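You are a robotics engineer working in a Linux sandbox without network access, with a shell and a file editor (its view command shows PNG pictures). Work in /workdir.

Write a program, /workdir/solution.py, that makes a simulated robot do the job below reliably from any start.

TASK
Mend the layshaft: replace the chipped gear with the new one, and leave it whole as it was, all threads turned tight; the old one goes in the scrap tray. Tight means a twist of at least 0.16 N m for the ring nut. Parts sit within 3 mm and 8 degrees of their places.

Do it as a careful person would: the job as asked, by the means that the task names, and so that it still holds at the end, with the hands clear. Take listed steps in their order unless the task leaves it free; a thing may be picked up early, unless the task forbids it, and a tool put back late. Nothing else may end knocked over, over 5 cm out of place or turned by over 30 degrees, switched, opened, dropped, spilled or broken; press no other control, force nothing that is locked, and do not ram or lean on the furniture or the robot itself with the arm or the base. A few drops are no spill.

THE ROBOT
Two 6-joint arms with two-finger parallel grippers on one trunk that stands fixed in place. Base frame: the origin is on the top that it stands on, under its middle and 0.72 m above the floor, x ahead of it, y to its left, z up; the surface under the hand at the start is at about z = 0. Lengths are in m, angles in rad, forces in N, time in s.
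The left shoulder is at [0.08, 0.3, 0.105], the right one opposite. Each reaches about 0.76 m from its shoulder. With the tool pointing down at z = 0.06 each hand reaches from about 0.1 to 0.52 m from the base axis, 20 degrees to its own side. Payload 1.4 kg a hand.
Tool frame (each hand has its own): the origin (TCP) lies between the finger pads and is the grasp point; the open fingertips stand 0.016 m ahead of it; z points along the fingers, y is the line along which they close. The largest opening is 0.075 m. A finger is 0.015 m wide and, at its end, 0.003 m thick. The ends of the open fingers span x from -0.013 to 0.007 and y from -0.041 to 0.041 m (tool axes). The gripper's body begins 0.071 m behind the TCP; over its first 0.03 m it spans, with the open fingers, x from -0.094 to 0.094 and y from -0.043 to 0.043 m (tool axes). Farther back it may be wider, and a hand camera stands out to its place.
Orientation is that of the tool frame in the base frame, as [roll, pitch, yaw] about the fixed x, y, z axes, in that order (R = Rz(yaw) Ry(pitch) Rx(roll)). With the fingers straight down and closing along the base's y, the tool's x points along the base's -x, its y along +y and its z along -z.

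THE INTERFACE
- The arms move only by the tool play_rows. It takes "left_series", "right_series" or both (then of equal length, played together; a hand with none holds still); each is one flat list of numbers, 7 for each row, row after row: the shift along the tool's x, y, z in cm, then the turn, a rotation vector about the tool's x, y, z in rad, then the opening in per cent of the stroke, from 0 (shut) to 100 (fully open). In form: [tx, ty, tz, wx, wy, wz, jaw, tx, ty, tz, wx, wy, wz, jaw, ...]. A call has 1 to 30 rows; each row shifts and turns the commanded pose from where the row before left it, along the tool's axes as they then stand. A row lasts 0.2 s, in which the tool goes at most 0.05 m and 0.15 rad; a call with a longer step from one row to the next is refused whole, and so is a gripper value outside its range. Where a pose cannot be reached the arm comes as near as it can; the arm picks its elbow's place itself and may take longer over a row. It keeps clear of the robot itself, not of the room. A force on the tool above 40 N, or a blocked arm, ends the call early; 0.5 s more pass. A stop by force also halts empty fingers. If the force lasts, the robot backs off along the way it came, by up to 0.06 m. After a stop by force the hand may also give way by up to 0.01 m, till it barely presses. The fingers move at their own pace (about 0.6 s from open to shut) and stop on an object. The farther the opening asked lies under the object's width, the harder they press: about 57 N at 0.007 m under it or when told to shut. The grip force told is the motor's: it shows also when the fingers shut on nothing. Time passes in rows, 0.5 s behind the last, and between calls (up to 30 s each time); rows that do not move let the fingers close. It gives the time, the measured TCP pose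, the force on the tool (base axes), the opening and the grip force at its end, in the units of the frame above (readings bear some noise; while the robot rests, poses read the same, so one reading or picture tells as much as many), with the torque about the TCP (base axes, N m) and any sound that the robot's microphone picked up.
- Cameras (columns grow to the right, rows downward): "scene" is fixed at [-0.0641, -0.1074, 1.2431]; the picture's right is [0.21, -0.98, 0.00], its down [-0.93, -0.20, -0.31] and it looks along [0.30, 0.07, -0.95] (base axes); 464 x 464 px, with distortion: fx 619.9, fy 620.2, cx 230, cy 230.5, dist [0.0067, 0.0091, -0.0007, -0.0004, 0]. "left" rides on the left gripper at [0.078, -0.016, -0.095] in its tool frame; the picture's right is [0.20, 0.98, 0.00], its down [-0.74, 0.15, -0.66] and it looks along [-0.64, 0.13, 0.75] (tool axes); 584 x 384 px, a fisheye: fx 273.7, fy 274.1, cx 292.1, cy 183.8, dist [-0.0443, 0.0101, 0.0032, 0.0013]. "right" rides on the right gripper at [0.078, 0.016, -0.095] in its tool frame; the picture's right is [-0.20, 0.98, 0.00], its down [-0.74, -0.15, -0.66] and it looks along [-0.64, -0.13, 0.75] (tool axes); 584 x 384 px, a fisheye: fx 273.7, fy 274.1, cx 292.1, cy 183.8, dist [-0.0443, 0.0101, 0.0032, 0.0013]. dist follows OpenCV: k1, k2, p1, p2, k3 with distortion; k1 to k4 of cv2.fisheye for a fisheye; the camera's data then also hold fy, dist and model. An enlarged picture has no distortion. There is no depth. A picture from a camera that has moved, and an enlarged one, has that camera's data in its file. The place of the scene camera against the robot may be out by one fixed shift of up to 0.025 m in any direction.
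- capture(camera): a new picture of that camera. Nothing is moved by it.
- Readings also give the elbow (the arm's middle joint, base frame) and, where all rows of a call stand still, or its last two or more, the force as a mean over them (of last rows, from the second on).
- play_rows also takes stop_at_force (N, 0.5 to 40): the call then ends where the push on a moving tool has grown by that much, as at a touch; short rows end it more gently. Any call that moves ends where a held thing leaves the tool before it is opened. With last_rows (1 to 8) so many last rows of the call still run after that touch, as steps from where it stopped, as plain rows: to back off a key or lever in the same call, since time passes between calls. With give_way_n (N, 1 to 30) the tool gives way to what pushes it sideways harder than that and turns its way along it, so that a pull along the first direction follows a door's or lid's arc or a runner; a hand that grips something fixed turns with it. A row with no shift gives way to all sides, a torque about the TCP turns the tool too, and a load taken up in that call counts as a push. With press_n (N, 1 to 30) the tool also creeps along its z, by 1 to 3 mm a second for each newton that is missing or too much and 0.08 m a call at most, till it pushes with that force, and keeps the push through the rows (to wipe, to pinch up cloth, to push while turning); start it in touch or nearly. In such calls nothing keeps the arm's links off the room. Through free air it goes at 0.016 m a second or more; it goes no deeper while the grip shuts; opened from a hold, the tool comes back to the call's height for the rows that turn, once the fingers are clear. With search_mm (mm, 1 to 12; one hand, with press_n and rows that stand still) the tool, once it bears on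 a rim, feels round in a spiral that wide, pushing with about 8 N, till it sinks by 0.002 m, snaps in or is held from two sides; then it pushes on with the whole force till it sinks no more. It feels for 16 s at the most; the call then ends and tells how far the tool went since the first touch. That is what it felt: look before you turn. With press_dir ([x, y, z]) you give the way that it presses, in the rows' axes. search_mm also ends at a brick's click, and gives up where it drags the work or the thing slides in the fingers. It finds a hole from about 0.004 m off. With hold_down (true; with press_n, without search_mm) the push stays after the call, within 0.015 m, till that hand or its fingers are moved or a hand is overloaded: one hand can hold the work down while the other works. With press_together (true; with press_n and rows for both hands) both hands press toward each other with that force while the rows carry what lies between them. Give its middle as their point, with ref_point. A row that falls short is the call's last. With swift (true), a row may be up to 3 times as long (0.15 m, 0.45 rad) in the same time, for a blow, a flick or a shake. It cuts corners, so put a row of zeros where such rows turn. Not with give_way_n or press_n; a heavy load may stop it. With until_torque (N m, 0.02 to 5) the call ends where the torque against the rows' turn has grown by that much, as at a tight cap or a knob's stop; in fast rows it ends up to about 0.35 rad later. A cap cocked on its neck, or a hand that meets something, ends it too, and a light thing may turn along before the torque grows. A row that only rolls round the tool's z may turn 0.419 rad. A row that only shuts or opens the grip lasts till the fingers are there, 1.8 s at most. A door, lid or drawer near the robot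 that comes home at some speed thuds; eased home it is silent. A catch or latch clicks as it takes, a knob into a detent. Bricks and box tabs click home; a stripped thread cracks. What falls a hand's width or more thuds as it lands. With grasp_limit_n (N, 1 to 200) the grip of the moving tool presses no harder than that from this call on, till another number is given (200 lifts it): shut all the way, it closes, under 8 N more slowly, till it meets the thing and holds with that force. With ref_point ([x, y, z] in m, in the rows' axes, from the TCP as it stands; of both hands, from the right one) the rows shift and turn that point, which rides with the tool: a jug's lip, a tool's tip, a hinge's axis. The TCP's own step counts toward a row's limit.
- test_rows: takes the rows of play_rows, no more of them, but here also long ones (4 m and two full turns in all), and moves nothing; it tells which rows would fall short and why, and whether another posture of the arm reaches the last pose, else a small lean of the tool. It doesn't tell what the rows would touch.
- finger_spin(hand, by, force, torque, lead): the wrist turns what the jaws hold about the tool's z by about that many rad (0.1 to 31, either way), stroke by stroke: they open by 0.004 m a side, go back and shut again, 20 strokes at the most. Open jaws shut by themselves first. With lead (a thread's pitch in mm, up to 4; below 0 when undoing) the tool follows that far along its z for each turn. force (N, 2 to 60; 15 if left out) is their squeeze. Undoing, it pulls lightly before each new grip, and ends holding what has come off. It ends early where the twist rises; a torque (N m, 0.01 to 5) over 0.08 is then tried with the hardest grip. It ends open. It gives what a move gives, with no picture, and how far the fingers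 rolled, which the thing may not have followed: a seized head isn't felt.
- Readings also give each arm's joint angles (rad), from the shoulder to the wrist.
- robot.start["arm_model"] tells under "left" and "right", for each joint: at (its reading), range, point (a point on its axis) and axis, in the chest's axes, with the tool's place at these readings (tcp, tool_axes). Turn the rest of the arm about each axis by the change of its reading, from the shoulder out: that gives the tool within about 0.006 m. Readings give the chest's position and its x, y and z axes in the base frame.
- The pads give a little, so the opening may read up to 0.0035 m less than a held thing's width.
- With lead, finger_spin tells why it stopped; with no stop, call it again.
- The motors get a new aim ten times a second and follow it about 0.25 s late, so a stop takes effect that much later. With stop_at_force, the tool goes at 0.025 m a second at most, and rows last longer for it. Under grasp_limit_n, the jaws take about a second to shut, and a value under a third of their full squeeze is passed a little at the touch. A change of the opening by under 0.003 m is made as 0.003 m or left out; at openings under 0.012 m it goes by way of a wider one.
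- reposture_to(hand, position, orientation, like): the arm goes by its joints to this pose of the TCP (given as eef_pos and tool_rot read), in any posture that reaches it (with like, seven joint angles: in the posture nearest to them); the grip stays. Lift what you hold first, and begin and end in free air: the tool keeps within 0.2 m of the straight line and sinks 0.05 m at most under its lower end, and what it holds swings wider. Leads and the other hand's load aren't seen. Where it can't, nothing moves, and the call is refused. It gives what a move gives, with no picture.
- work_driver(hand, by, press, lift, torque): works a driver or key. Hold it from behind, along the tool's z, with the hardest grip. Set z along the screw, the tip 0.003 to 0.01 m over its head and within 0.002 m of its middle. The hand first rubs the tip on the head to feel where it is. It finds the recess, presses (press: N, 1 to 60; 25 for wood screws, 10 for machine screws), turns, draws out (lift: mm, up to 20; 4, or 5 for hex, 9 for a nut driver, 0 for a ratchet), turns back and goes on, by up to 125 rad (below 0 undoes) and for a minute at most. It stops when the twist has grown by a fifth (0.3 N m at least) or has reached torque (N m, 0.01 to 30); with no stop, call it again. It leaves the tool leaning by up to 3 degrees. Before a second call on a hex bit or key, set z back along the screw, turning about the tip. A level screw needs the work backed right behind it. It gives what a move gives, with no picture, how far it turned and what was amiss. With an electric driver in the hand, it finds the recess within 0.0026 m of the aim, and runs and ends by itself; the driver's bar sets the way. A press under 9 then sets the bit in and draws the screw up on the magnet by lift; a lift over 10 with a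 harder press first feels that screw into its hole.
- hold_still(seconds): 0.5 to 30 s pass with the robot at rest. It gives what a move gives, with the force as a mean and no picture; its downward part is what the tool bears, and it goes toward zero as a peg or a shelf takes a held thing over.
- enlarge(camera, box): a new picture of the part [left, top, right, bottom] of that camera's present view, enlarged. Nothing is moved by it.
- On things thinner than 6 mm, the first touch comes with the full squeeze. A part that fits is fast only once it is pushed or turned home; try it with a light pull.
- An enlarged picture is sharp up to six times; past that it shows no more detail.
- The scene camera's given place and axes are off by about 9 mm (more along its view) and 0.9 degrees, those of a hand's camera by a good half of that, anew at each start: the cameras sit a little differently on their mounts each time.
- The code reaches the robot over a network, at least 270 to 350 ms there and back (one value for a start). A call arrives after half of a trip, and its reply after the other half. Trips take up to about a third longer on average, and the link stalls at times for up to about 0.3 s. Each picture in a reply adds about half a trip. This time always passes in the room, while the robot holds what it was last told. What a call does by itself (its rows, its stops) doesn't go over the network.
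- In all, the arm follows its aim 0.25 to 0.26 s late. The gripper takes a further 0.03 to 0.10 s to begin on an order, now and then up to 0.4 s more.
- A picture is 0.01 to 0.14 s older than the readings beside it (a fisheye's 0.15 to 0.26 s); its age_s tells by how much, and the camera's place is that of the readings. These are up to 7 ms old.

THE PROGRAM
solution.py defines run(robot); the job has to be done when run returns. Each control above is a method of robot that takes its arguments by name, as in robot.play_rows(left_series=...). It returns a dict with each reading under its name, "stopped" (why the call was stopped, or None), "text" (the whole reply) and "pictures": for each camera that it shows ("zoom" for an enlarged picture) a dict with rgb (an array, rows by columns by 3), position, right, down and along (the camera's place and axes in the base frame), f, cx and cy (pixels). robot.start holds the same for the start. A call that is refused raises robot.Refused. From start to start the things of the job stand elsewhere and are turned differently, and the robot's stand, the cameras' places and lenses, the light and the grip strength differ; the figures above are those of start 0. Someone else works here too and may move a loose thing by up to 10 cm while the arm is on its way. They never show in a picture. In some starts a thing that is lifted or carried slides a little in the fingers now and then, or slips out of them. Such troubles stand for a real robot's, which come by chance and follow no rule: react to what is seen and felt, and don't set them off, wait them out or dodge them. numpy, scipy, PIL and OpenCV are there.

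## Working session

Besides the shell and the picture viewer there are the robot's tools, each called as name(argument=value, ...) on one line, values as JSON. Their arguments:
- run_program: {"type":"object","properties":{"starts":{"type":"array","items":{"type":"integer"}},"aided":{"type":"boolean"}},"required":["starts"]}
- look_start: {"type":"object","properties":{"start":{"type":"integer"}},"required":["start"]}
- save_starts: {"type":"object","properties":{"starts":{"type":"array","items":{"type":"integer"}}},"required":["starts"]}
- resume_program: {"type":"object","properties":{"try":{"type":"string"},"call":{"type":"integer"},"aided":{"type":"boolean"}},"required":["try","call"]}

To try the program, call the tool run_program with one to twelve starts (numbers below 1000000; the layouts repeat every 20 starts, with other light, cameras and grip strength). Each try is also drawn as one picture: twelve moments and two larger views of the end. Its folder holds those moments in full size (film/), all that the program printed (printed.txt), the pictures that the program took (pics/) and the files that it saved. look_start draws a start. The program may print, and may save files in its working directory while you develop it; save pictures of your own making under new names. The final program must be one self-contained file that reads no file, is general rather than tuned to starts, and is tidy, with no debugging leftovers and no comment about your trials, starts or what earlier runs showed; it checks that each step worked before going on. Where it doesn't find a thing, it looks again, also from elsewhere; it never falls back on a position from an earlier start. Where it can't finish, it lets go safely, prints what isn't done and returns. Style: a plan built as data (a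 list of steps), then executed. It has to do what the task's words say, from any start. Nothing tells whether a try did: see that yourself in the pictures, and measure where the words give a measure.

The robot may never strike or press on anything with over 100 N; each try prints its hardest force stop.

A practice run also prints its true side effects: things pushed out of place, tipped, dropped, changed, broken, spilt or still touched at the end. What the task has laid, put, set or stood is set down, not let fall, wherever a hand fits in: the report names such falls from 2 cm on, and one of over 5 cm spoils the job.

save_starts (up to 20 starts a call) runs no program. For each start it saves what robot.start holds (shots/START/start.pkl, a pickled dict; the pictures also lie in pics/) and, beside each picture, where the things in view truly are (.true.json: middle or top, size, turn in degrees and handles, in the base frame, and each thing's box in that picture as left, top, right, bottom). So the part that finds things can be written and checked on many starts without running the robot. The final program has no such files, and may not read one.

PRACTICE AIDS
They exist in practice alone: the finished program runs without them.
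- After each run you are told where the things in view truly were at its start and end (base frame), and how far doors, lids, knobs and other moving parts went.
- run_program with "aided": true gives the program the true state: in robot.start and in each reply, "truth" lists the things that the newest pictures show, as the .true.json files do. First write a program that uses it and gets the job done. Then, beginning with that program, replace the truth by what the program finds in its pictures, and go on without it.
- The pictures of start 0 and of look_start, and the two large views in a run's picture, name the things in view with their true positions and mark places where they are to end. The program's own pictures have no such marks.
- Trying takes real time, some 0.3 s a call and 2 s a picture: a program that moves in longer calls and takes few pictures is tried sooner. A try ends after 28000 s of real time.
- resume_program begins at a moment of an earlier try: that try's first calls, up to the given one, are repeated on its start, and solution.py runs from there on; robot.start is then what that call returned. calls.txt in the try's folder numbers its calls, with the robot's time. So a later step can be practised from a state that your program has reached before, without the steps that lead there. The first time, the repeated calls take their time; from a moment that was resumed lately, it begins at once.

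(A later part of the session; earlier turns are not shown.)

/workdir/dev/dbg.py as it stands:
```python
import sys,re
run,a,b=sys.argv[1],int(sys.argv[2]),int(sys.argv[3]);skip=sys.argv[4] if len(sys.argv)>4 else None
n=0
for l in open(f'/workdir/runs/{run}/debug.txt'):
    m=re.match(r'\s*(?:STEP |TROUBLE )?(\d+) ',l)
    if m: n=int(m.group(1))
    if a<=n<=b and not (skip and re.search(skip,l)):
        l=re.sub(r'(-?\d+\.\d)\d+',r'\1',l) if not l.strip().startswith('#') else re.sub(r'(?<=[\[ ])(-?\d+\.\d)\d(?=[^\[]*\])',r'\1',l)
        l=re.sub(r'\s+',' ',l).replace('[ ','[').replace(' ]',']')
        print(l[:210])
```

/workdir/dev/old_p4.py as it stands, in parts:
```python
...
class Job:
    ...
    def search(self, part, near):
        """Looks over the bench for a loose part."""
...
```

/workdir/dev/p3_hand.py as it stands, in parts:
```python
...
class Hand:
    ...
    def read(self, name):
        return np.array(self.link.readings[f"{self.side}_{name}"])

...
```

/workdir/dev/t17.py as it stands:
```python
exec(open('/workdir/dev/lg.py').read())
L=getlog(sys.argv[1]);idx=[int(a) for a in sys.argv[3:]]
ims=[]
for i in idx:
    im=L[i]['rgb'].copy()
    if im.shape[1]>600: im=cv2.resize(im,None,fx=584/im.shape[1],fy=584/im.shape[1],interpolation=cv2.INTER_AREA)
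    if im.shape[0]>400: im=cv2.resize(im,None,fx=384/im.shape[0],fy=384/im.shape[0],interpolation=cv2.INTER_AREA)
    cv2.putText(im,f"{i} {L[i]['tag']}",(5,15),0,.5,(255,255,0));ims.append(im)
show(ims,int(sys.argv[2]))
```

```bash
cd /workdir; grep -n -E "calib|mount \[" runs/023_start28/debug.txt; python3 dev/dbg.py 023_start28 140 166 | cut -c1-220
```

```text
24:    mount [-6.38 -6.28 14.84 -0.02 -0.2  -0.17] 0.93
25:    calib 0.71 [0.88 0.05 0.52 3.07 4.63 0.72] [-0.48  0.07  0.05] [-261.14   54.67    0.03]
50:    mount [ 0.21 -4.01  4.77 -0.02 -0.73 -0.28] 0.89
51:    calib 0.55 [ 0.51 -0.32  0.29 -1.68  1.08  3.15] [ 0.43  0.57 -0.17] [-276.58   52.1    -0.06]
 140 unscrew/stroke r p [1.0 0.4 123.5] yaw -9 ln 0 q4 1.3 lag [-1.0 -0.4 0.7 0.3 0.0 -0.5] F [-3.2 -2.9 -2.4] Mz 0.0 w 38.5 0.0 
 141 unscrew/stroke/set_jaw r p [0.8 -0.6 123.1] yaw -9 ln 0 q4 1.3 lag [-0.8 0.5 1.1 0.4 -0.1 -0.4] F [-0.7 0.1 -0.4] Mz 0.0 w 26.5 49.9 
 142 unscrew/stroke r p [-0.0 1.0 124.5] yaw 111 ln 0 q4 1.3 lag [0.0 -1.0 0.1 -0.0 -0. 0.2] F [1. 1. 2.3] Mz -0.0 w 26.5 49.8 
 143 attempt/unscrew r p [-0.0 0.8 128.0] yaw 111 ln 0 q4 1.3 lag [0.0 -0.8 1.1 -0.0 -0. -0.0] F [-0.5 -1.5 -2.8] Mz -0.0 w 26.5 49.8 
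 144 unscrew/feel r p [-0.5 1.2 137.3] yaw 111 ln 0 q4 1.4 lag [0.5 -1.1 0.6 -0.1 0.0 -0.2] F [-0.3 -2.5 -2.6] Mz -0.0 w 26.5 50.0 
 #30 ring nut 0.58 [-0.4 1.4 133.6] tilt [-0.6 -0.0] yaw 119.8 in tool [-0.1 -0.1 19.7] true [1. 0. 134.5] 15.0 0 
 146 set_down/travel r p [10.6 -142.1 49.4] yaw 31 ln 1 q4 1.0 lag [-0.6 2.1 -1.6 0.2 0.5 -0.2] F [0.4 0.3 2.2] Mz 0.0 w 26.5 50.1 
 #31 ring nut 0.57 [10.5 -142.3 46.] tilt [-0.0 0.] yaw 39.2 in tool [0.2 -0.0 19.4] true [13. -143. 48.5] -66.0 1 
 148 set_down/settle r p [10.8 -141.1 48.9] yaw 30 ln 1 q4 1.0 lag [-0.7 1.2 0.4 0.0 -0.0 -0.1] F [-3.5 -2.1 -1.4] Mz 0.0 w 26.5 50.0 
 149 set_down/feel r p [10.1 -140.1 25.2] yaw 30 ln 1 q4 0.9 lag [-0.1 0.2 0.0 0.0 -0.0 -0.1] F [-2.4 -0.9 2.5] Mz 0.0 w 26.5 50.0 stopped in row 11 (right hand): the force on the tool changed by as much as was
 150 set_down/feel r p [10.3 -140.4 25.2] yaw 30 ln 1 q4 0.9 lag [-0.2 0.5 0.0 0.1 -0.0 -0.1] F [-1.9 -2.3 2.5] Mz 0.0 w 26.5 50.3 stopped in row 3 (right hand): the force on the tool changed by as much as was 
TROUBLE 150 something lies where the ring nut was to go 
STEP 150 let_go cpu 12 t 319.9 
STEP 150 lay_by cpu 12 t 319.9 
 151 set_down/travel r p [10.1 -209.3 48.2] yaw 34 ln 1 q4 1.0 lag [-0.1 -0.5 -0.8 -0.0 -0.2 0.4] F [-0.5 0.7 1.6] Mz -0.0 w 26.5 49.6 
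 #32 ring nut 0.58 [10.1 -209.4 44.8] tilt [-0.1 0.0] yaw 43.1 in tool [0.1 -0.1 19.3] true [13. -210. 46.5] -62.0 1 
 153 set_down/feel r p [9.6 -210.5 39.0] yaw 34 ln 0 q4 0.9 lag [0.3 0.7 0.1 0.1 -0.3 0.4] F [-0.6 1.4 3.7] Mz -0.0 w 26.5 50.3 stopped in row 6 (right hand): the force on the tool changed by as much as was ask
 154 set_down/feel r p [9.7 -210.4 39.1] yaw 35 ln 0 q4 0.9 lag [0.2 0.5 0.0 0.2 -0.3 0.2] F [-4.6 0. 2.] Mz 0.0 w 26.5 50.6 stopped in row 3 (right hand): the force on the tool changed by as much as was asked;
TROUBLE 154 something lies where the ring nut was to go 
STEP 154 lay_by cpu 13 t 327.1 
 155 set_down/travel r p [11.5 -277.1 46.7] yaw 16 ln 1 q4 1.0 lag [-1.3 -2.6 0.6 -0.2 0.3 -0.3] F [-1.2 -0.6 1.6] Mz 0.0 w 26.5 50.0 
 #33 ring nut 0.63 [11.3 -277.3 43.5] tilt [-0.2 -0.3] yaw 24.9 in tool [0.3 -0.1 19.1] true [15. -279. 45.5] -81.0 1 
 157 set_down/settle r p [10.3 -280.1 45.8] yaw 16 ln 1 q4 1.0 lag [-0.1 0.4 0.8 -0.3 -0.1 0.3] F [-1.2 0.8 -1.6] Mz -0.0 w 26.5 49.7 
 158 set_down/feel r p [8.5 -280.8 17.7] yaw 15 ln 1 q4 0.8 lag [1.6 1.1 -0.0 -0.4 -0.3 0.4] F [2.2 0.9 4.1] Mz 0.0 w 26.5 50.4 stopped in row 13 (right hand): the force on the tool changed by as much as was as
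 159 set_down/feel r p [8.3 -281.0 17.3] yaw 15 ln 1 q4 0.8 lag [1.7 1.3 -0.2 -0.4 -0.4 0.4] F [-2.6 0.8 1.8] Mz -0.0 w 26.5 50.3 stopped in row 3 (right hand): the force on the tool changed by as much as was a
 160 set_down/release/set_jaw r p [8.7 -281.1 17.0] yaw 15 ln 1 q4 0.8 lag [1.3 1.4 0.0 -0.4 -0.3 0.4] F [-1.8 1.2 0.5] Mz -0.0 w 37.5 0.0 
 161 set_down/release r p [10.1 -281.0 45.8] yaw 15 ln 1 q4 1.0 lag [-0.0 1.3 1.3 -0.4 -0.4 0.4] F [0.1 0.2 -2.6] Mz -0.0 w 37.5 0.0 
 162 set_down/release/set_jaw r p [10.3 -280.6 46.2] yaw 16 ln 1 q4 1.0 lag [-0.1 0.9 0.9 -0.4 -0.3 0.3] F [2.4 -0.8 -0.9] Mz 0.0 w 74.5 0.0 
 #34 ring nut 0.76 [7.5 -280.6 15.2] tilt [1.4 0.6] yaw 24.1 in tool [2.8 0.3 47.] true [13. -281. 16.5] -81.0 0 
 164 attempt/let_go/set_jaw r p [10.3 -280.6 46.2] yaw 16 ln 1 q4 1.0 lag [-0.1 0.9 0.9 -0.4 -0.3 0.3] F [2.1 -0.5 -0.4] Mz 0.0 w 74.5 0.1 
 165 attempt/let_go r p [9.5 -280.8 137.5] yaw 15 ln 1 q4 1.3 lag [0.8 0.1 0.4 0.1 -0.0 0.1] F [-1.4 0.7 -2.] Mz 0.0 w 74.5 0.2 
 166 attempt/let_go/set_jaw r p [9.9 -280.9 138.0] yaw 15 ln 1 q4 1.3 lag [0.3 0.2 -0.0 0.1 0.0 0.1] F [-1.5 0. -1.5] Mz 0.0 w 74.5 0.1 
STEP 166 unscrew ring nut cpu 13 t 346.2 
STEP 166 set_aside bearing cpu 13 t 346.2 
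```

```bash
cd /workdir; python3 dev/dbg.py 023_start33 330 452 'lookouts/travel' | cut -c1-170 | awk '{ if ($0 ~ /ring nut 0\.[0-2]/) n++; else print }' | head -70
```

```text
 330 put_on/slide l p [-1.3 1.3 127.9] yaw -50 ln 7 q4 1.3 lag [0.9 -1.2 -2.7 0. -0.2 0.3] F [0.1 0.7 6.9] Mz -0.0 w 26.9 32.9 
 331 slide/feel l p [-1.6 1.6 126.7] yaw -50 ln 7 q4 1.3 lag [1.2 -1.5 -3.8 0.0 -0.2 0.2] F [2.5 -3.3 12.8] Mz 0.0 w 26.9 32.7 
 332 put_on/release/set_jaw l p [-1.3 2.5 124.2] yaw -50 ln 6 q4 1.3 lag [0.8 -2.4 -1.2 -0.1 -0.4 0.1] F [-0.6 0.9 1.7] Mz 0.0 w 37.7 0.1 
 333 put_on/release l p [0.6 1.2 137.7] yaw -49 ln 7 q4 1.4 lag [-1.0 -1.2 0.3 0.3 -0.0 0.0] F [-3.8 3.6 -2.5] Mz 0.0 w 37.7 0.1 
 334 put_on/release/set_jaw l p [0.8 0.4 137.6] yaw -50 ln 7 q4 1.4 lag [-1.1 -0.3 0.3 0.1 0.0 0.2] F [-3.2 3.9 -2.1] Mz -0.0 w 74.7 0.1 
 #96 plate [32 37 40 46] [0.3 0.8 -0.4 -0.1 0.1 0.0] 
TROUBLE 336 the ring nut is not where it should be 
STEP 336 let_go cpu 46 t 644.0 
 337 attempt/let_go/set_jaw l p [1.1 1.4 137.5] yaw -49 ln 7 q4 1.4 lag [-1.1 -0.3 0.3 0.1 0.0 0.2] F [-3.1 3.2 -1.3] Mz -0.0 w 74.7 0.1 
 338 attempt/let_go l p [1.3 1.1 138.6] yaw -49 ln 7 q4 1.4 lag [-0.2 0.2 -0.6 -0. -0. 0.] F [-3.3 4.5 -3.] Mz -0.0 w 74.7 0.0 
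 339 attempt/let_go/set_jaw l p [1.3 1.1 138.6] yaw -49 ln 7 q4 1.4 lag [-0.2 0.2 -0.6 -0. -0. 0.] F [-3.3 3.4 -2.1] Mz 0.0 w 74.7 0.1 
STEP 339 screw_on ring nut cpu 46 t 648.4 
 340 search_shaft/travel l p [-0.0 1.6 137.6] yaw -50 ln 4 q4 1.4 lag [0. -1.6 0.3 -0.1 -0.3 0.2] F [-2.6 4.7 -2.5] Mz -0.0 w 74.7 0.0 
 #98 plate [34 42 44 50] [1. 0.5 -0.4 -0.3 0.0 0.1] 
 #106 ring nut 0.31 [-31.8 77.4 27.7] tilt [-47.8 27.7] yaw -120.0 in tool [42.3 27.5 126.1] true [-171. 140. 8.5] 115.0 90 
 #127 ring nut 0.32 [-268.0 -97.7 24.7] tilt [-25.4 13.4] yaw -120.0 in tool [-19.3 -221.2 133.4] true [-171. 140. 8.5] 115.0 90 
 389 park/travel l p [129.9 245.1 117.3] yaw 1 ln 2 q4 1.4 lag [1.0 -0.7 -0.9 0.2 -0.0 0.3] F [0.2 -0.1 2.1] Mz -0.0 w 74.7 0.0 
 #149 ring nut 0.33 [177.7 -200.1 15.1] tilt [-0.1 -49.1] yaw -0.0 in tool [-90.1 -121.9 146.2] true [-171. 140. 8.5] 115.0 90 
 401 park/travel r p [128.3 -345.8 115.1] yaw -1 ln 1 q4 1.4 lag [0.5 0.7 -3.1 0.0 0.2 0.2] F [0.5 -0.4 2.4] Mz 0.0 w 75.0 0.1 
 #155 ring nut 0.31 [-73.3 121.4 -14.6] tilt [-0.3 1.4] yaw -0.0 in tool [-7.7 -9.4 168.7] true [-171. 140. 8.5] 115.0 90 
 #157 ring nut 0.37 [-153.7 149.6 14.8] tilt [-40.2 -4.4] yaw -84.7 in tool [35.6 -81.2 135.8] true [-171. 140. 8.5] 115.0 90 
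 #159 ring nut 0.32 [-158.5 144.5 19.9] tilt [-42.6 26.7] yaw -119.9 in tool [31.4 -87.0 130.8] true [-171. 140. 8.5] 115.0 90 
 #160 ring nut 0.30 [-51.9 78.6 29.3] tilt [-0.6 -30.9] yaw 0.0 in tool [-57.1 2.0 128.1] true [-171. 140. 8.5] 115.0 90 
 #161 ring nut 0.37 [-49.3 71.5 19.3] tilt [-1.9 -31.8] yaw 0.1 in tool [-64. 2.9 138.6] true [-171. 140. 8.5] 115.0 90 
 413 park/travel l p [129.1 243.3 116.9] yaw 0 ln 2 q4 1.4 lag [1.7 1. -0.5 0.2 -0.1 0.5] F [-7.3 0.4 -3.4] Mz -0.0 w 74.7 0.0 
 #170 ring nut 0.30 [-50.3 -80.1 29.0] tilt [0.4 55.4] yaw -180.0 in tool [-90.8 -26.1 132.7] true [-171. 140. 8.5] 115.0 90 
 #171 ring nut 0.36 [-48.4 -77.4 26.1] tilt [-0.2 55.3] yaw -180.0 in tool [-93.6 -27.6 135.8] true [-171. 140. 8.5] 115.0 90 
 425 park/travel r p [129.6 -343.1 114.3] yaw -0 ln 1 q4 1.4 lag [-0.8 -1.8 -2.3 -0.1 0.1 -0.5] F [-6.2 -0.2 -2.9] Mz 0.0 w 75.0 0.1 
 #190 ring nut 0.43 [-171.5 147.4 24.3] tilt [51.5 24.9] yaw 115.5 in tool [59.2 -186.7 128.4] true [-171. 140. 8.5] 115.0 90 
 #191 ring nut 0.57 [-174.3 137.4 11.9] tilt [51.8 24.3] yaw -64.7 in tool [57.8 -196.8 140.8] true [-171. 140. 8.5] 115.0 90 
TROUBLE 447 the left hand cannot be raised there 
STEP 447 let_go cpu 75 t 747.6 
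 448 attempt/let_go/set_jaw l p [-38.1 287.7 141.1] yaw -28 ln 4 q4 1.4 lag [-0.1 -1.3 -1.1 0.0 0.2 -0.2] F [1.9 -0.9 0.1] Mz 0.0 w 74.7 0.1 
 449 attempt/let_go l p [-38.1 287.7 141.1] yaw -28 ln 4 q4 1.4 lag [0. -0. -0. 0. -0. -0.] F [1.5 0. 0.3] Mz 0.0 w 74.7 0.0 
 450 attempt/let_go/set_jaw l p [-38.1 287.7 141.1] yaw -28 ln 4 q4 1.4 lag [0. -0. -0. 0. -0. -0.] F [1.8 -0.6 0.3] Mz 0.0 w 74.7 0.0 
STEP 450 screw_on ring nut cpu 75 t 758.9 
TROUBLE 450 the left hand cannot be raised there 
STEP 450 let_go cpu 75 t 758.9 
 451 attempt/let_go/set_jaw l p [-38.1 287.7 141.1] yaw -28 ln 4 q4 1.4 lag [0. -0. -0. 0. -0. -0.] F [1. -1.2 0.7] Mz 0.0 w 74.7 0.1 
 452 attempt/let_go l p [-38.1 287.7 141.1] yaw -28 ln 4 q4 1.4 lag [0. -0. -0. 0. -0. -0.] F [2.1 -0.7 0.] Mz 0.0 w 74.7 0.0 
```

```bash
cd /workdir; python3 dev/dbg.py 023_start33 308 336 | cut -c1-200; grep -n -E "calib|mount \[" runs/023_start33/debug.txt;  python3 dev/t17.py 023_start33 3 92 93 94 95 96 97
```

```text
 309 slide/feel l p [0.9 -0.5 105.3] yaw -50 ln 6 q4 1.2 lag [-0.5 -0.0 -2.4 -0.3 -0.3 0.3] F [3.9 -5.1 7.1] Mz 0.0 w 33.6 32.9 
 310 put_on/release/set_jaw l p [0.6 -0.1 105.3] yaw -50 ln 6 q4 1.2 lag [-0.1 -0.4 -2.4 -0.4 -0.4 0.3] F [-0.3 -0.7 -0.8] Mz 0.0 w 45.5 0.1 
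 311 put_on/release l p [2.1 -1.8 137.0] yaw -50 ln 7 q4 1.4 lag [-1.5 1.2 0.9 -0.1 -0.1 0.3] F [-5.1 5.2 -3.6] Mz 0.0 w 45.5 0.0 
 312 put_on/release/set_jaw l p [1.3 -0.9 137.1] yaw -50 ln 6 q4 1.4 lag [-0.7 0.3 0.8 -0.2 -0.1 0.3] F [0.9 -0.6 -1.1] Mz 0.0 w 75.0 0.0 
 #88 plate [32 37 42 46] [0.4 0.4 -0.8 -0.1 0.0 -0.0] 
 #89 bearing 0.69 [0.1 0.3 102.4] tilt [-0.0 0.1] yaw 72.7 in tool [5.7 0.5 49.6] true [0. 0. 102.5] -107.0 0 
STEP 314 screw_on ring nut cpu 43 t 609.5 
 315 fetch/travel l p [3.8 170.3 46.8] yaw -19 ln 6 q4 1.0 lag [2.6 1.7 -1.7 0.1 -0.1 -0.1] F [0.7 0.7 2.4] Mz 0.0 w 75.0 0.2 
 #90 ring nut 0.63 [5.7 171.2 11.8] tilt [1.5 -1.2] yaw 89.1 in tool [2.1 1.5 50.9] true [5. 172. 14.5] -24.0 0 
 317 descend/settle l p [6.8 171.5 46.4] yaw -20 ln 6 q4 1.0 lag [-0.7 -0.5 0.3 0.1 -0.0 0.1] F [-2.9 0.2 -1.4] Mz 0.0 w 42.1 0.1 
 318 fetch/descend l p [6.6 171.6 31.8] yaw -20 ln 6 q4 0.9 lag [-0.4 -0.6 -0.3 0.1 -0.1 0.1] F [1.1 -1.1 1.3] Mz -0.0 w 42.1 0.0 
 319 descend/feel l p [6.8 172.0 15.7] yaw -20 ln 6 q4 0.8 lag [-0.6 -1.0 -0.2 0.1 -0.1 0.] F [-1.3 -0.9 1.6] Mz 0.0 w 42.1 0.1 
 320 put_on/fetch/set_jaw l p [7.3 171.8 14.6] yaw -20 ln 6 q4 0.8 lag [-1.1 -0.7 0.8 -0.1 -0.0 -0.0] F [-1.1 -0.2 0.3] Mz 0.0 w 26.9 33.4 
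 321 put_on/fetch l p [7.7 172.7 39.2] yaw -19 ln 6 q4 0.9 lag [-1.6 -1.7 1.2 -0.2 -0.0 -0.1] F [-0.3 -1.2 -1.8] Mz 0.0 w 26.9 33.2 
 #91 ring nut 0.60 [8.0 172.9 36.3] tilt [0.5 -1.0] yaw 89.1 in tool [0.1 0.2 18.9] true [6. 173. 38.5] -25.0 0 
 323 put_on/travel l p [-3.1 -2.0 138.3] yaw -49 ln 7 q4 1.4 lag [2.9 1.9 -0.3 0.2 0.4 0.0] F [-4.9 4.9 -3.3] Mz 0.0 w 26.9 32.2 
 #92 plate [31 39 43 46] [0.2 0.5 -0.4 -0.1 0.0 0.1] 
 #93 ring nut 0.50 [-2.4 -1.9 135.4] tilt [-0.8 0.3] yaw 59.2 in tool [-0.2 0.2 19.3] true [-3. -2. 136.5] -55.0 1 
 326 screw_on/put_on l p [0.3 1.7 136.2] yaw -49 ln 6 q4 1.4 lag [-0.8 -1.3 -0.9 -0.2 0.1 -0.0] F [0.3 -1.2 2.3] Mz 0.0 w 26.9 32.4 
 #94 plate [32 38 43 46] [-0.0 -0.0 -0.4 -0.2 0.0 -0.1] 
 #95 ring nut 0.47 [0.0 0.6 133.3] tilt [0.5 -0.2] yaw 59.0 in tool [0.0 0.2 19.0] true [-1. 1. 133.5] -55.0 0 
 329 slide/feel l p [-0.4 2.0 127.6] yaw -50 ln 7 q4 1.3 lag [0.0 -2.0 -4.6 0.3 -0.1 0.1] F [1.6 -3.4 11.8] Mz 0.0 w 26.9 33.1 
 330 put_on/slide l p [-1.3 1.3 127.9] yaw -50 ln 7 q4 1.3 lag [0.9 -1.2 -2.7 0. -0.2 0.3] F [0.1 0.7 6.9] Mz -0.0 w 26.9 32.9 
 331 slide/feel l p [-1.6 1.6 126.7] yaw -50 ln 7 q4 1.3 lag [1.2 -1.5 -3.8 0.0 -0.2 0.2] F [2.5 -3.3 12.8] Mz 0.0 w 26.9 32.7 
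 332 put_on/release/set_jaw l p [-1.3 2.5 124.2] yaw -50 ln 6 q4 1.3 lag [0.8 -2.4 -1.2 -0.1 -0.4 0.1] F [-0.6 0.9 1.7] Mz 0.0 w 37.7 0.1 
 333 put_on/release l p [0.6 1.2 137.7] yaw -49 ln 7 q4 1.4 lag [-1.0 -1.2 0.3 0.3 -0.0 0.0] F [-3.8 3.6 -2.5] Mz 0.0 w 37.7 0.1 
 334 put_on/release/set_jaw l p [0.8 0.4 137.6] yaw -50 ln 7 q4 1.4 lag [-1.1 -0.3 0.3 0.1 0.0 0.2] F [-3.2 3.9 -2.1] Mz -0.0 w 74.7 0.1 
 #96 plate [32 37 40 46] [0.3 0.8 -0.4 -0.1 0.1 0.0] 
 #97 ring nut 0.27 [-7.2 8. 117.3] tilt [-0.9 -1.1] yaw 58.8 in tool [12.8 -1.9 34.7] true [1. 7. 122.5] -33.0 60 
TROUBLE 336 the ring nut is not where it should be 
STEP 336 let_go cpu 46 t 644.0 
24:    mount [-1.03  1.28  7.52  0.47 -0.09  0.28] 0.88
25:    calib 0.82 [ 0.33  0.51 -0.02  0.08  0.8   1.37] [-0.07 -0.25 -0.09] [-271.99  -50.5    -0.01]
50:    mount [ 7.42  0.19  0.2  -0.31 -0.55 -0.16] 0.95
51:    calib 0.63 [ 0.54 -0.57  0.36 -1.92  0.97  1.38] [0.58 0.28 0.01] [-276.73  -48.85   -0.06]
```

View /workdir/m0.png

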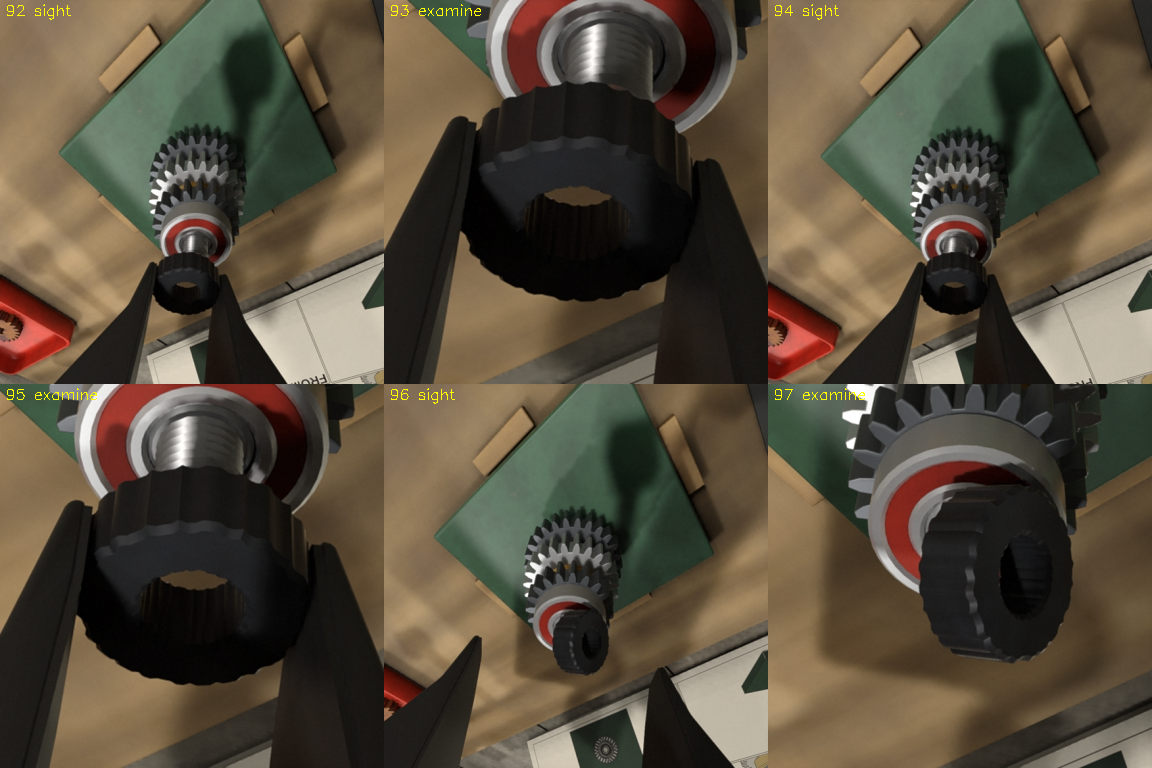

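```bash
cd /workdir; cat > dev/t30.py <<'E'
import sys,glob,re
for f in sorted(sum((glob.glob(f'/workdir/runs/{a}_*/debug.txt') for a in sys.argv[1:]),[])):
    L=open(f).read().split('\n');step='';out=[];rocks={}
    for i,l in enumerate(L):
        if l.startswith('STEP'): step=' '.join(l.split()[2:4])
        if 'put_on/slide' in l or 'fetch/slide' in l: rocks[step]=rocks.get(step,0)+1
        if 'put_on/release/set_jaw' in l and step.startswith('screw') and 'slide' in L[i-1]:
            p=re.search(r'p \[(.*?)\].*lag \[(.*?)\] F \[(.*?)\]',L[i-1])
            nxt=[x for x in L[i:i+8] if '#' in x and 'ring nut' in x][0]
            out.append('p %s F %s -> %s'%(p[1],p[3],re.search(r'nut (.*?\].*?\])',nxt)[1]+' '+nxt[nxt.find('true'):]))
    print(f.split('/')[-2],*out,rocks)
E
python3 dev/t30.py 017 018 019 020 022 023 | tr -s ' '; python3 dev/dbg.py 023_start25 17 40 | cut -c1-150
```

```text
017_start0 p 0.01 0.27 123.22 F 3. -5.3 8.7 -> 0.49 [ 0.31 -0.23 120.94] tilt [0.71 0.17] true [ 0. 0. 121.5] -52.0 0 {}
017_start1 {}
017_start13 p 0.82 -2.09 124.09 F 4.5 -5.5 7.8 -> 0.47 [ 0.65 -0.68 120.27] tilt [ 0.3 -0.22] true [ 0. 0. 121.5] -39.0 0 {'mount bearing': 1}
017_start15 {}
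017_start5 p 1.39 -1. 124.85 F 3.6 -4.2 7.9 -> 0.57 [ 0.22 -0.04 121.82] tilt [ 0.56 -0.18] true [ 0. 0. 121.5] 70.0 180 {}
017_start8 p 1.64 0.28 126.48 F 3.2 4.9 2.5 -> 0.48 [ 0.2 0.23 121.23] tilt [ 0.31 -0.32] true [ 0. 0. 121.5] -169.0 0 {}
020_start1 p -0.89 -1.34 123.71 F 5.3 4.9 4.3 -> 0.50 [ 0.28 0.23 121.04] tilt [ 0.33 -0.6 ] true [ 0. 0. 121.5] -70.0 0 {}
020_start10 {}
020_start15 p -1.22 -0.28 126.51 F -3.1 -3. -4.3 -> 0.52 [ -0.14 0.08 121.49] tilt [0.43 0.11] true [ 0. 0. 121.5] -71.0 0 {}
020_start19 p 0.58 0.92 123.99 F 5.2 5.4 6.1 -> 0.53 [ -0.06 0.11 121.51] tilt [0.43 0.11] true [ 0. 0. 121.5] -69.0 0 {}
020_start2 p -1.55 0.15 125.09 F 3.6 -3.5 3.5 -> 0.43 [ -0.23 -0.22 121.39] tilt [ 1.22 -0.07] true [ 0. 0. 121.5] 82.0 0 {}
020_start4 {}
020_start6 p -0.23 -0.45 126.47 F 4. -4.5 7.8 -> 0.50 [ 0.48 -0.73 120.63] tilt [-0.46 -0.68] true [ 0. 0. 121.5] -52.0 0 {}
020_start9 {}
022_start10 p -0.5 0.08 124.57 F 6. -4.8 6.4 -> 0.55 [ 0.43 -0.21 121.09] tilt [0.23 0.12] true [ 0. 0. 121.5] -53.0 0 {}
022_start11 p -3.23 1.14 126.56 F 3.5 -2.7 12.6 -> 0.00 [-14.23 9.48 128.09] tilt [ 6.64 -2.63] true [ -72. -122. 12.5] 45.0 180 p 0.39 -0.77 125.01 F -3.6 3.3 -2.5 -> 0.57 [ -0.08 -0.25 121.26] tilt [0.55 0.14] true [ 0. 0. 121.5] 64.0 180 {'screw_on ring': 3}
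022_start12 p 1.32 -1.42 124.6 F 4.2 -2.4 9.8 -> 0.57 [ 0.39 -0.56 120.75] tilt [-0.16 0.16] true [ 0. 0. 121.5] -51.0 0 {}
022_start14 {}
022_start16 p -1.04 -0.1 124.59 F 4.4 -4.2 3.6 -> 0.58 [ 0.25 -0.48 120.82] tilt [ 0.6 -0.18] true [ 0. 0. 121.5] -47.0 0 {}
022_start17 p 0.68 0.08 125.56 F 6.1 -5.9 6.1 -> 0.59 [ 0.34 0.04 121.18] tilt [ 0.4 -0.41] true [ 0. 0. 121.5] -47.0 0 {}
022_start18 p 0.56 -0.25 127.07 F 5.8 -4.1 5.3 -> 0.53 [ 0.58 -0.35 120.74] tilt [ 0.3 -0.37] true [ 0. 0. 121.5] -49.0 0 {}
022_start21 p 0.09 -0.22 123.26 F 4.4 4.1 8.9 -> 0.65 [ 0.09 0.12 121.21] tilt [0.75 0.19] true [ 0. 0. 121.5] -29.0 0 {}
022_start4 p -0.96 -0.07 124.45 F 5. -4.8 5.6 -> 0.52 [ 0.83 -0.69 120.45] tilt [-0.08 0.6 ] true [ 0. 0. 121.5] -34.0 0 {}
022_start7 p -0.36 -0.31 123.58 F 2.7 -2.6 4.6 -> 0.58 [ -0.2 0.32 121.83] tilt [ 0.57 -0.87] true [ 0. 0. 121.5] -50.0 0 {}
023_start14 p -1.8 2.94 127.21 F 3.2 -3.3 9.8 -> 0.47 [ -5.47 4.8 126.53] tilt [-1.13 2.84] true [ -3. 3. 124.5] -39.0 15 {'screw_on ring': 4}
023_start20 p 0.04 -0.41 125.75 F 5.3 -4.5 7.7 -> 0.57 [ 0.28 -0.56 121.06] tilt [-0.15 -0.31] true [ 0. 0. 121.5] -56.0 0 {}
023_start22 p -0.42 -1.47 123.23 F 4.8 -4.2 5.8 -> 0.56 [ 0.11 -0.37 121.08] tilt [ 0.4 -0.34] true [ 0. 0. 121.5] -50.0 0 {}
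023_start23 p 0.07 -0.02 124.6 F 4.8 -4.7 4.7 -> 0.53 [ 0.02 0.04 121.51] tilt [ 0.69 -0.21] true [ 0. 0. 121.5] -46.0 0 {}
023_start25 p -0.77 -0.46 124.85 F 5.8 4.8 7. -> 0.64 [ 0.62 0.8 120.46] tilt [ 0.21 -0.73] true [ 0. 0. 121.5] -52.0 0 {}
023_start26 p -0.52 1.62 124.09 F -5.3 4.4 -1.9 -> 0.54 [ -0.01 0.02 121.36] tilt [ 0.81 -0.71] true [ 0. 0. 121.5] -52.0 0 {}
023_start28 {}
023_start29 p -1.04 1.4 125.96 F 5.2 -4.2 4.3 -> 0.56 [ 0.34 0.01 121.29] tilt [ 0.26 -0.62] true [ 0. 0. 121.5] -56.0 0 {}
023_start33 p -1.64 1.64 126.79 F 2.5 -3.3 12.8 -> 0.27 [ -7.25 8. 117.39] tilt [-0.96 -1.12] true [ 1. 7. 122.5] -33.0 60 {'screw_on ring': 1}
023_start35 p -1.07 -0.17 124.04 F 4.3 5.5 4. -> 0.63 [ -0.27 -0.11 121.8 ] tilt [0.4 0.37] true [ 0. 0. 121.5] -50.0 0 {}
STEP 17 survey left cpu 4 t 21.9 
 18 park/travel r p [81.5 -247.1 117.5] yaw -3 ln 2 q4 1.4 lag [0.8 2.4 -2.6 0.2 0.3 0.3] F [-2.4 0.5 -0.5] Mz 0.0 w 75.1 0.1 
 19 attempt/survey/set_jaw l p [396.6 297.3 116.7] yaw 0 ln 0 q4 1.4 lag [0. 0.3 -0. 0.1 -0. -0.] F [0. -0.3 0.1] Mz 0.0 w 75.1 0.0 
 20 survey/travel l p [253.5 156.0 184.3] yaw -55 ln 18 q4 1.3 lag [-0.6 -0.1 0.4 0.1 0.0 -0.2] F [3.9 -2.1 3.3] Mz 0.0 w 75.1 0.1 
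 22 survey/sighting l p [-1.5 -0.5 170.0] yaw -53 ln 16 q4 1.4 lag [1.5 0.5 -0.0 0.0 0.1 0.4] F [-4.5 5.8 -5.9] Mz -0.0 w 75.1 0.1 
 #9 plate [6 14 23 23] FAILED 
 24 survey/travel l p [203.9 96.7 184.9] yaw -25 ln 18 q4 1.3 lag [0.3 1.2 -0.1 -0.1 -0.4 0.2] F [0.4 1.6 -1.2] Mz -0.0 w 75.1 0.0 
 26 survey/sighting l p [1.4 2.5 171.8] yaw -51 ln 18 q4 1.3 lag [-1.2 -2.5 -1.8 -0.0 0.4 -0.8] F [-5.1 6. -5.2] Mz 0.0 w 75.1 0.1 
 #11 plate [6 16 16 21] FAILED 
 28 survey/travel l p [302.0 174.1 183.4] yaw -80 ln 18 q4 1.4 lag [-1.1 0.9 1.3 0.1 0.1 0.3] F [-2.8 2.1 -3.2] Mz -0.0 w 75.1 0.1 
 30 survey/sighting l p [-1.9 0.5 170.2] yaw -53 ln 16 q4 1.4 lag [1.7 -0.6 -0.3 0. -0.5 0.7] F [-4.8 6.6 -5.4] Mz -0.0 w 75.1 0.0 
 #13 plate [5 13 22 27] FAILED 
TROUBLE 31 the shaft's plate is not in sight 
STEP 31 let_go cpu 5 t 44.8 
 32 attempt/let_go/set_jaw l p [-1.3 -0.1 171.2] yaw -53 ln 16 q4 1.4 lag [1.2 0.0 -1.2 0.1 -0.3 0.8] F [-2.8 3.6 -3.7] Mz -0.0 w 75.1 0.0 
 33 attempt/let_go l p [-1.3 -0.1 171.2] yaw -53 ln 16 q4 1.4 lag [-0. 0. -0. -0. -0. 0.] F [-2.4 3.2 -2.9] Mz -0.0 w 75.1 0.1 
 34 attempt/let_go/set_jaw l p [-1.3 -0.1 171.2] yaw -53 ln 16 q4 1.4 lag [-0. 0. -0. -0. -0. 0.] F [-3. 4.6 -2.6] Mz -0.0 w 75.1 0.1 
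STEP 34 survey left cpu 5 t 48.5 
 35 attempt/survey/set_jaw l p [308.6 -24.1 171.2] yaw -53 ln 16 q4 1.4 lag [-0. 0. -0. -0. -0. 0.] F [-3.4 3.2 -2.5] Mz -0.0 w 75.1 0.1 
 36 survey/travel l p [252.2 155.9 183.9] yaw -54 ln 18 q4 1.3 lag [0.6 0.1 0.7 -0.6 0.1 -0.7] F [2.1 -2.6 3.4] Mz 0.0 w 75.1 0.1 
 38 survey/sighting l p [-1.2 -1.0 171.2] yaw -52 ln 16 q4 1.4 lag [1.2 0.8 -1.2 0.3 0.0 0.3] F [-4. 7. -4.6] Mz -0.0 w 75.1 0.0 
 #15 plate [6 15 22 24] FAILED 
 40 survey/travel l p [204.1 96.4 184.4] yaw -25 ln 18 q4 1.3 lag [0.3 1.4 0.3 0.0 -0.1 -0.1] F [0.9 -0.9 0.5] Mz -0.0 w 75.1 0.1 
```

```bash
cd /workdir; python3 - <<'E'
import pickle,glob,re
L=pickle.load(open('runs/023_start25/log.pkl','rb'))
seen={}
for d in L:
    for t in d['truth'] or []:
        if t['name'] in('gearbox board','leaflet') or 'mat' in t['name']: seen[t['name'],'top' in t]=t
for t in seen.values(): print(t)
for f in sorted(glob.glob('runs/02[23]_*/debug.txt')):
    T=open(f).read().split('\n');o=[]
    st=[l for l in T if 'unscrew/stroke ' in l][:1]+[l for l in T if 'screw_on/stroke ' in l][:1]
    o=[re.search(r'stroke (.) .*ln (\S+)',l).groups() for l in st]
    sp=[]
    for i,l in enumerate(T):
        if 'set_down/release/set_jaw' in l and 'feel' in T[i-1]:
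            m=re.search(r'jaw (.) p \[(.*?)\].*ln (\S+)',l);p=[round(float(x)/5)*5 for x in m[2].split()];sp.append(f'{m[1]}{m[3]}({p[0]},{p[1]})')
    print(f.split('/')[1],*[a+b for a,b in o],*sp)
E
python3 dev/t17.py 023_start25 3 9 11 15
```

```text
{'name': 'gearbox board', 'centre': [0.325, -0.05, 0.01], 'size': [0.8, 0.29, 0.019], 'yaw': -90.0, 'tilt': 0, 'foot_top_z': [0.0, 0.019]}
{'name': 'leaflet', 'centre': [0.606, -0.112, 0.133], 'size': [0.42, 0.193, 0.265], 'yaw': -89.0, 'tilt': 0, 'foot_top_z': [0.0, 0.265]}
022_start10 l2 l2 l1(5,170) l6(10,240) l5(-65,170) l6(75,200) r16(20,-290)
022_start11 l2 l2 l3(10,170) l8(10,240) l5(-60,170) l5(75,205) r16(20,-295)
022_start12 l4 l4 l6(10,170) l8(15,240) l5(-60,170) l8(75,205) r17(20,-290)
022_start14
022_start16 l4 l4 l5(10,165) l8(10,240) l8(-60,170) l8(75,205) r16(30,-295)
022_start17 l2 l2 l2(10,170) l8(10,240) l7(-60,175) l7(70,205) r14(35,-305)
022_start18 l4 l4 l5(10,170) l8(10,240) l8(-60,170) l8(75,205) r16(30,-300)
022_start21 r2 r2 r2(10,-140) l16(10,170) l16(10,240) l14(-65,170) r5(-70,-160)
022_start4 l2 l2 l3(10,170) l7(10,240) l8(-60,170) l7(75,205) r16(25,-290)
022_start7 l2 l2 l3(10,170) l5(10,240) l5(-60,175) l5(75,205) r17(70,-245)
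023_start14 l2 l2 l3(10,170) l5(10,240) l5(-60,175) l5(75,205) r19(20,-290)
023_start20 l2 l2 l3(10,170) l7(10,240) l7(-60,170) l8(75,205) r16(-40,-160)
023_start22 l2 l2 l3(10,170) l7(10,240) l7(-60,170) l7(75,205) r16(15,-290)
023_start23 l2 l2 l3(10,170) l7(10,240) l8(-60,170) l8(75,205) r18(20,-290)
023_start25 r2 r1 r2(10,-140) l17(10,170) l17(10,240) l17(-60,170) r7(20,-290)
023_start26 l6 l6 l7(10,170) l9(10,235) l9(-65,170) l9(75,210) r16(20,-295)
023_start28 r0 r1(10,-280) l14(15,170) l13(10,240) r1(80,-140) r4(-60,170) r4(-60,170) r3(-60,-140) r1(-60,-140) r2(-60,-140) r1(-60,-140) r0(-60,-140) r1(-60,-140)
023_start29 l4 l4 l5(10,170) l8(10,240) l8(-55,170) l7(75,205) r18(10,-290)
023_start33 l2 l2(5,170) l6(10,240) l5(-60,175) l5(75,205) r11(15,-295)
023_start35 r8 r8 r8(10,-140) l14(10,175) l15(10,240) l14(-55,170) r12(65,-245)
```

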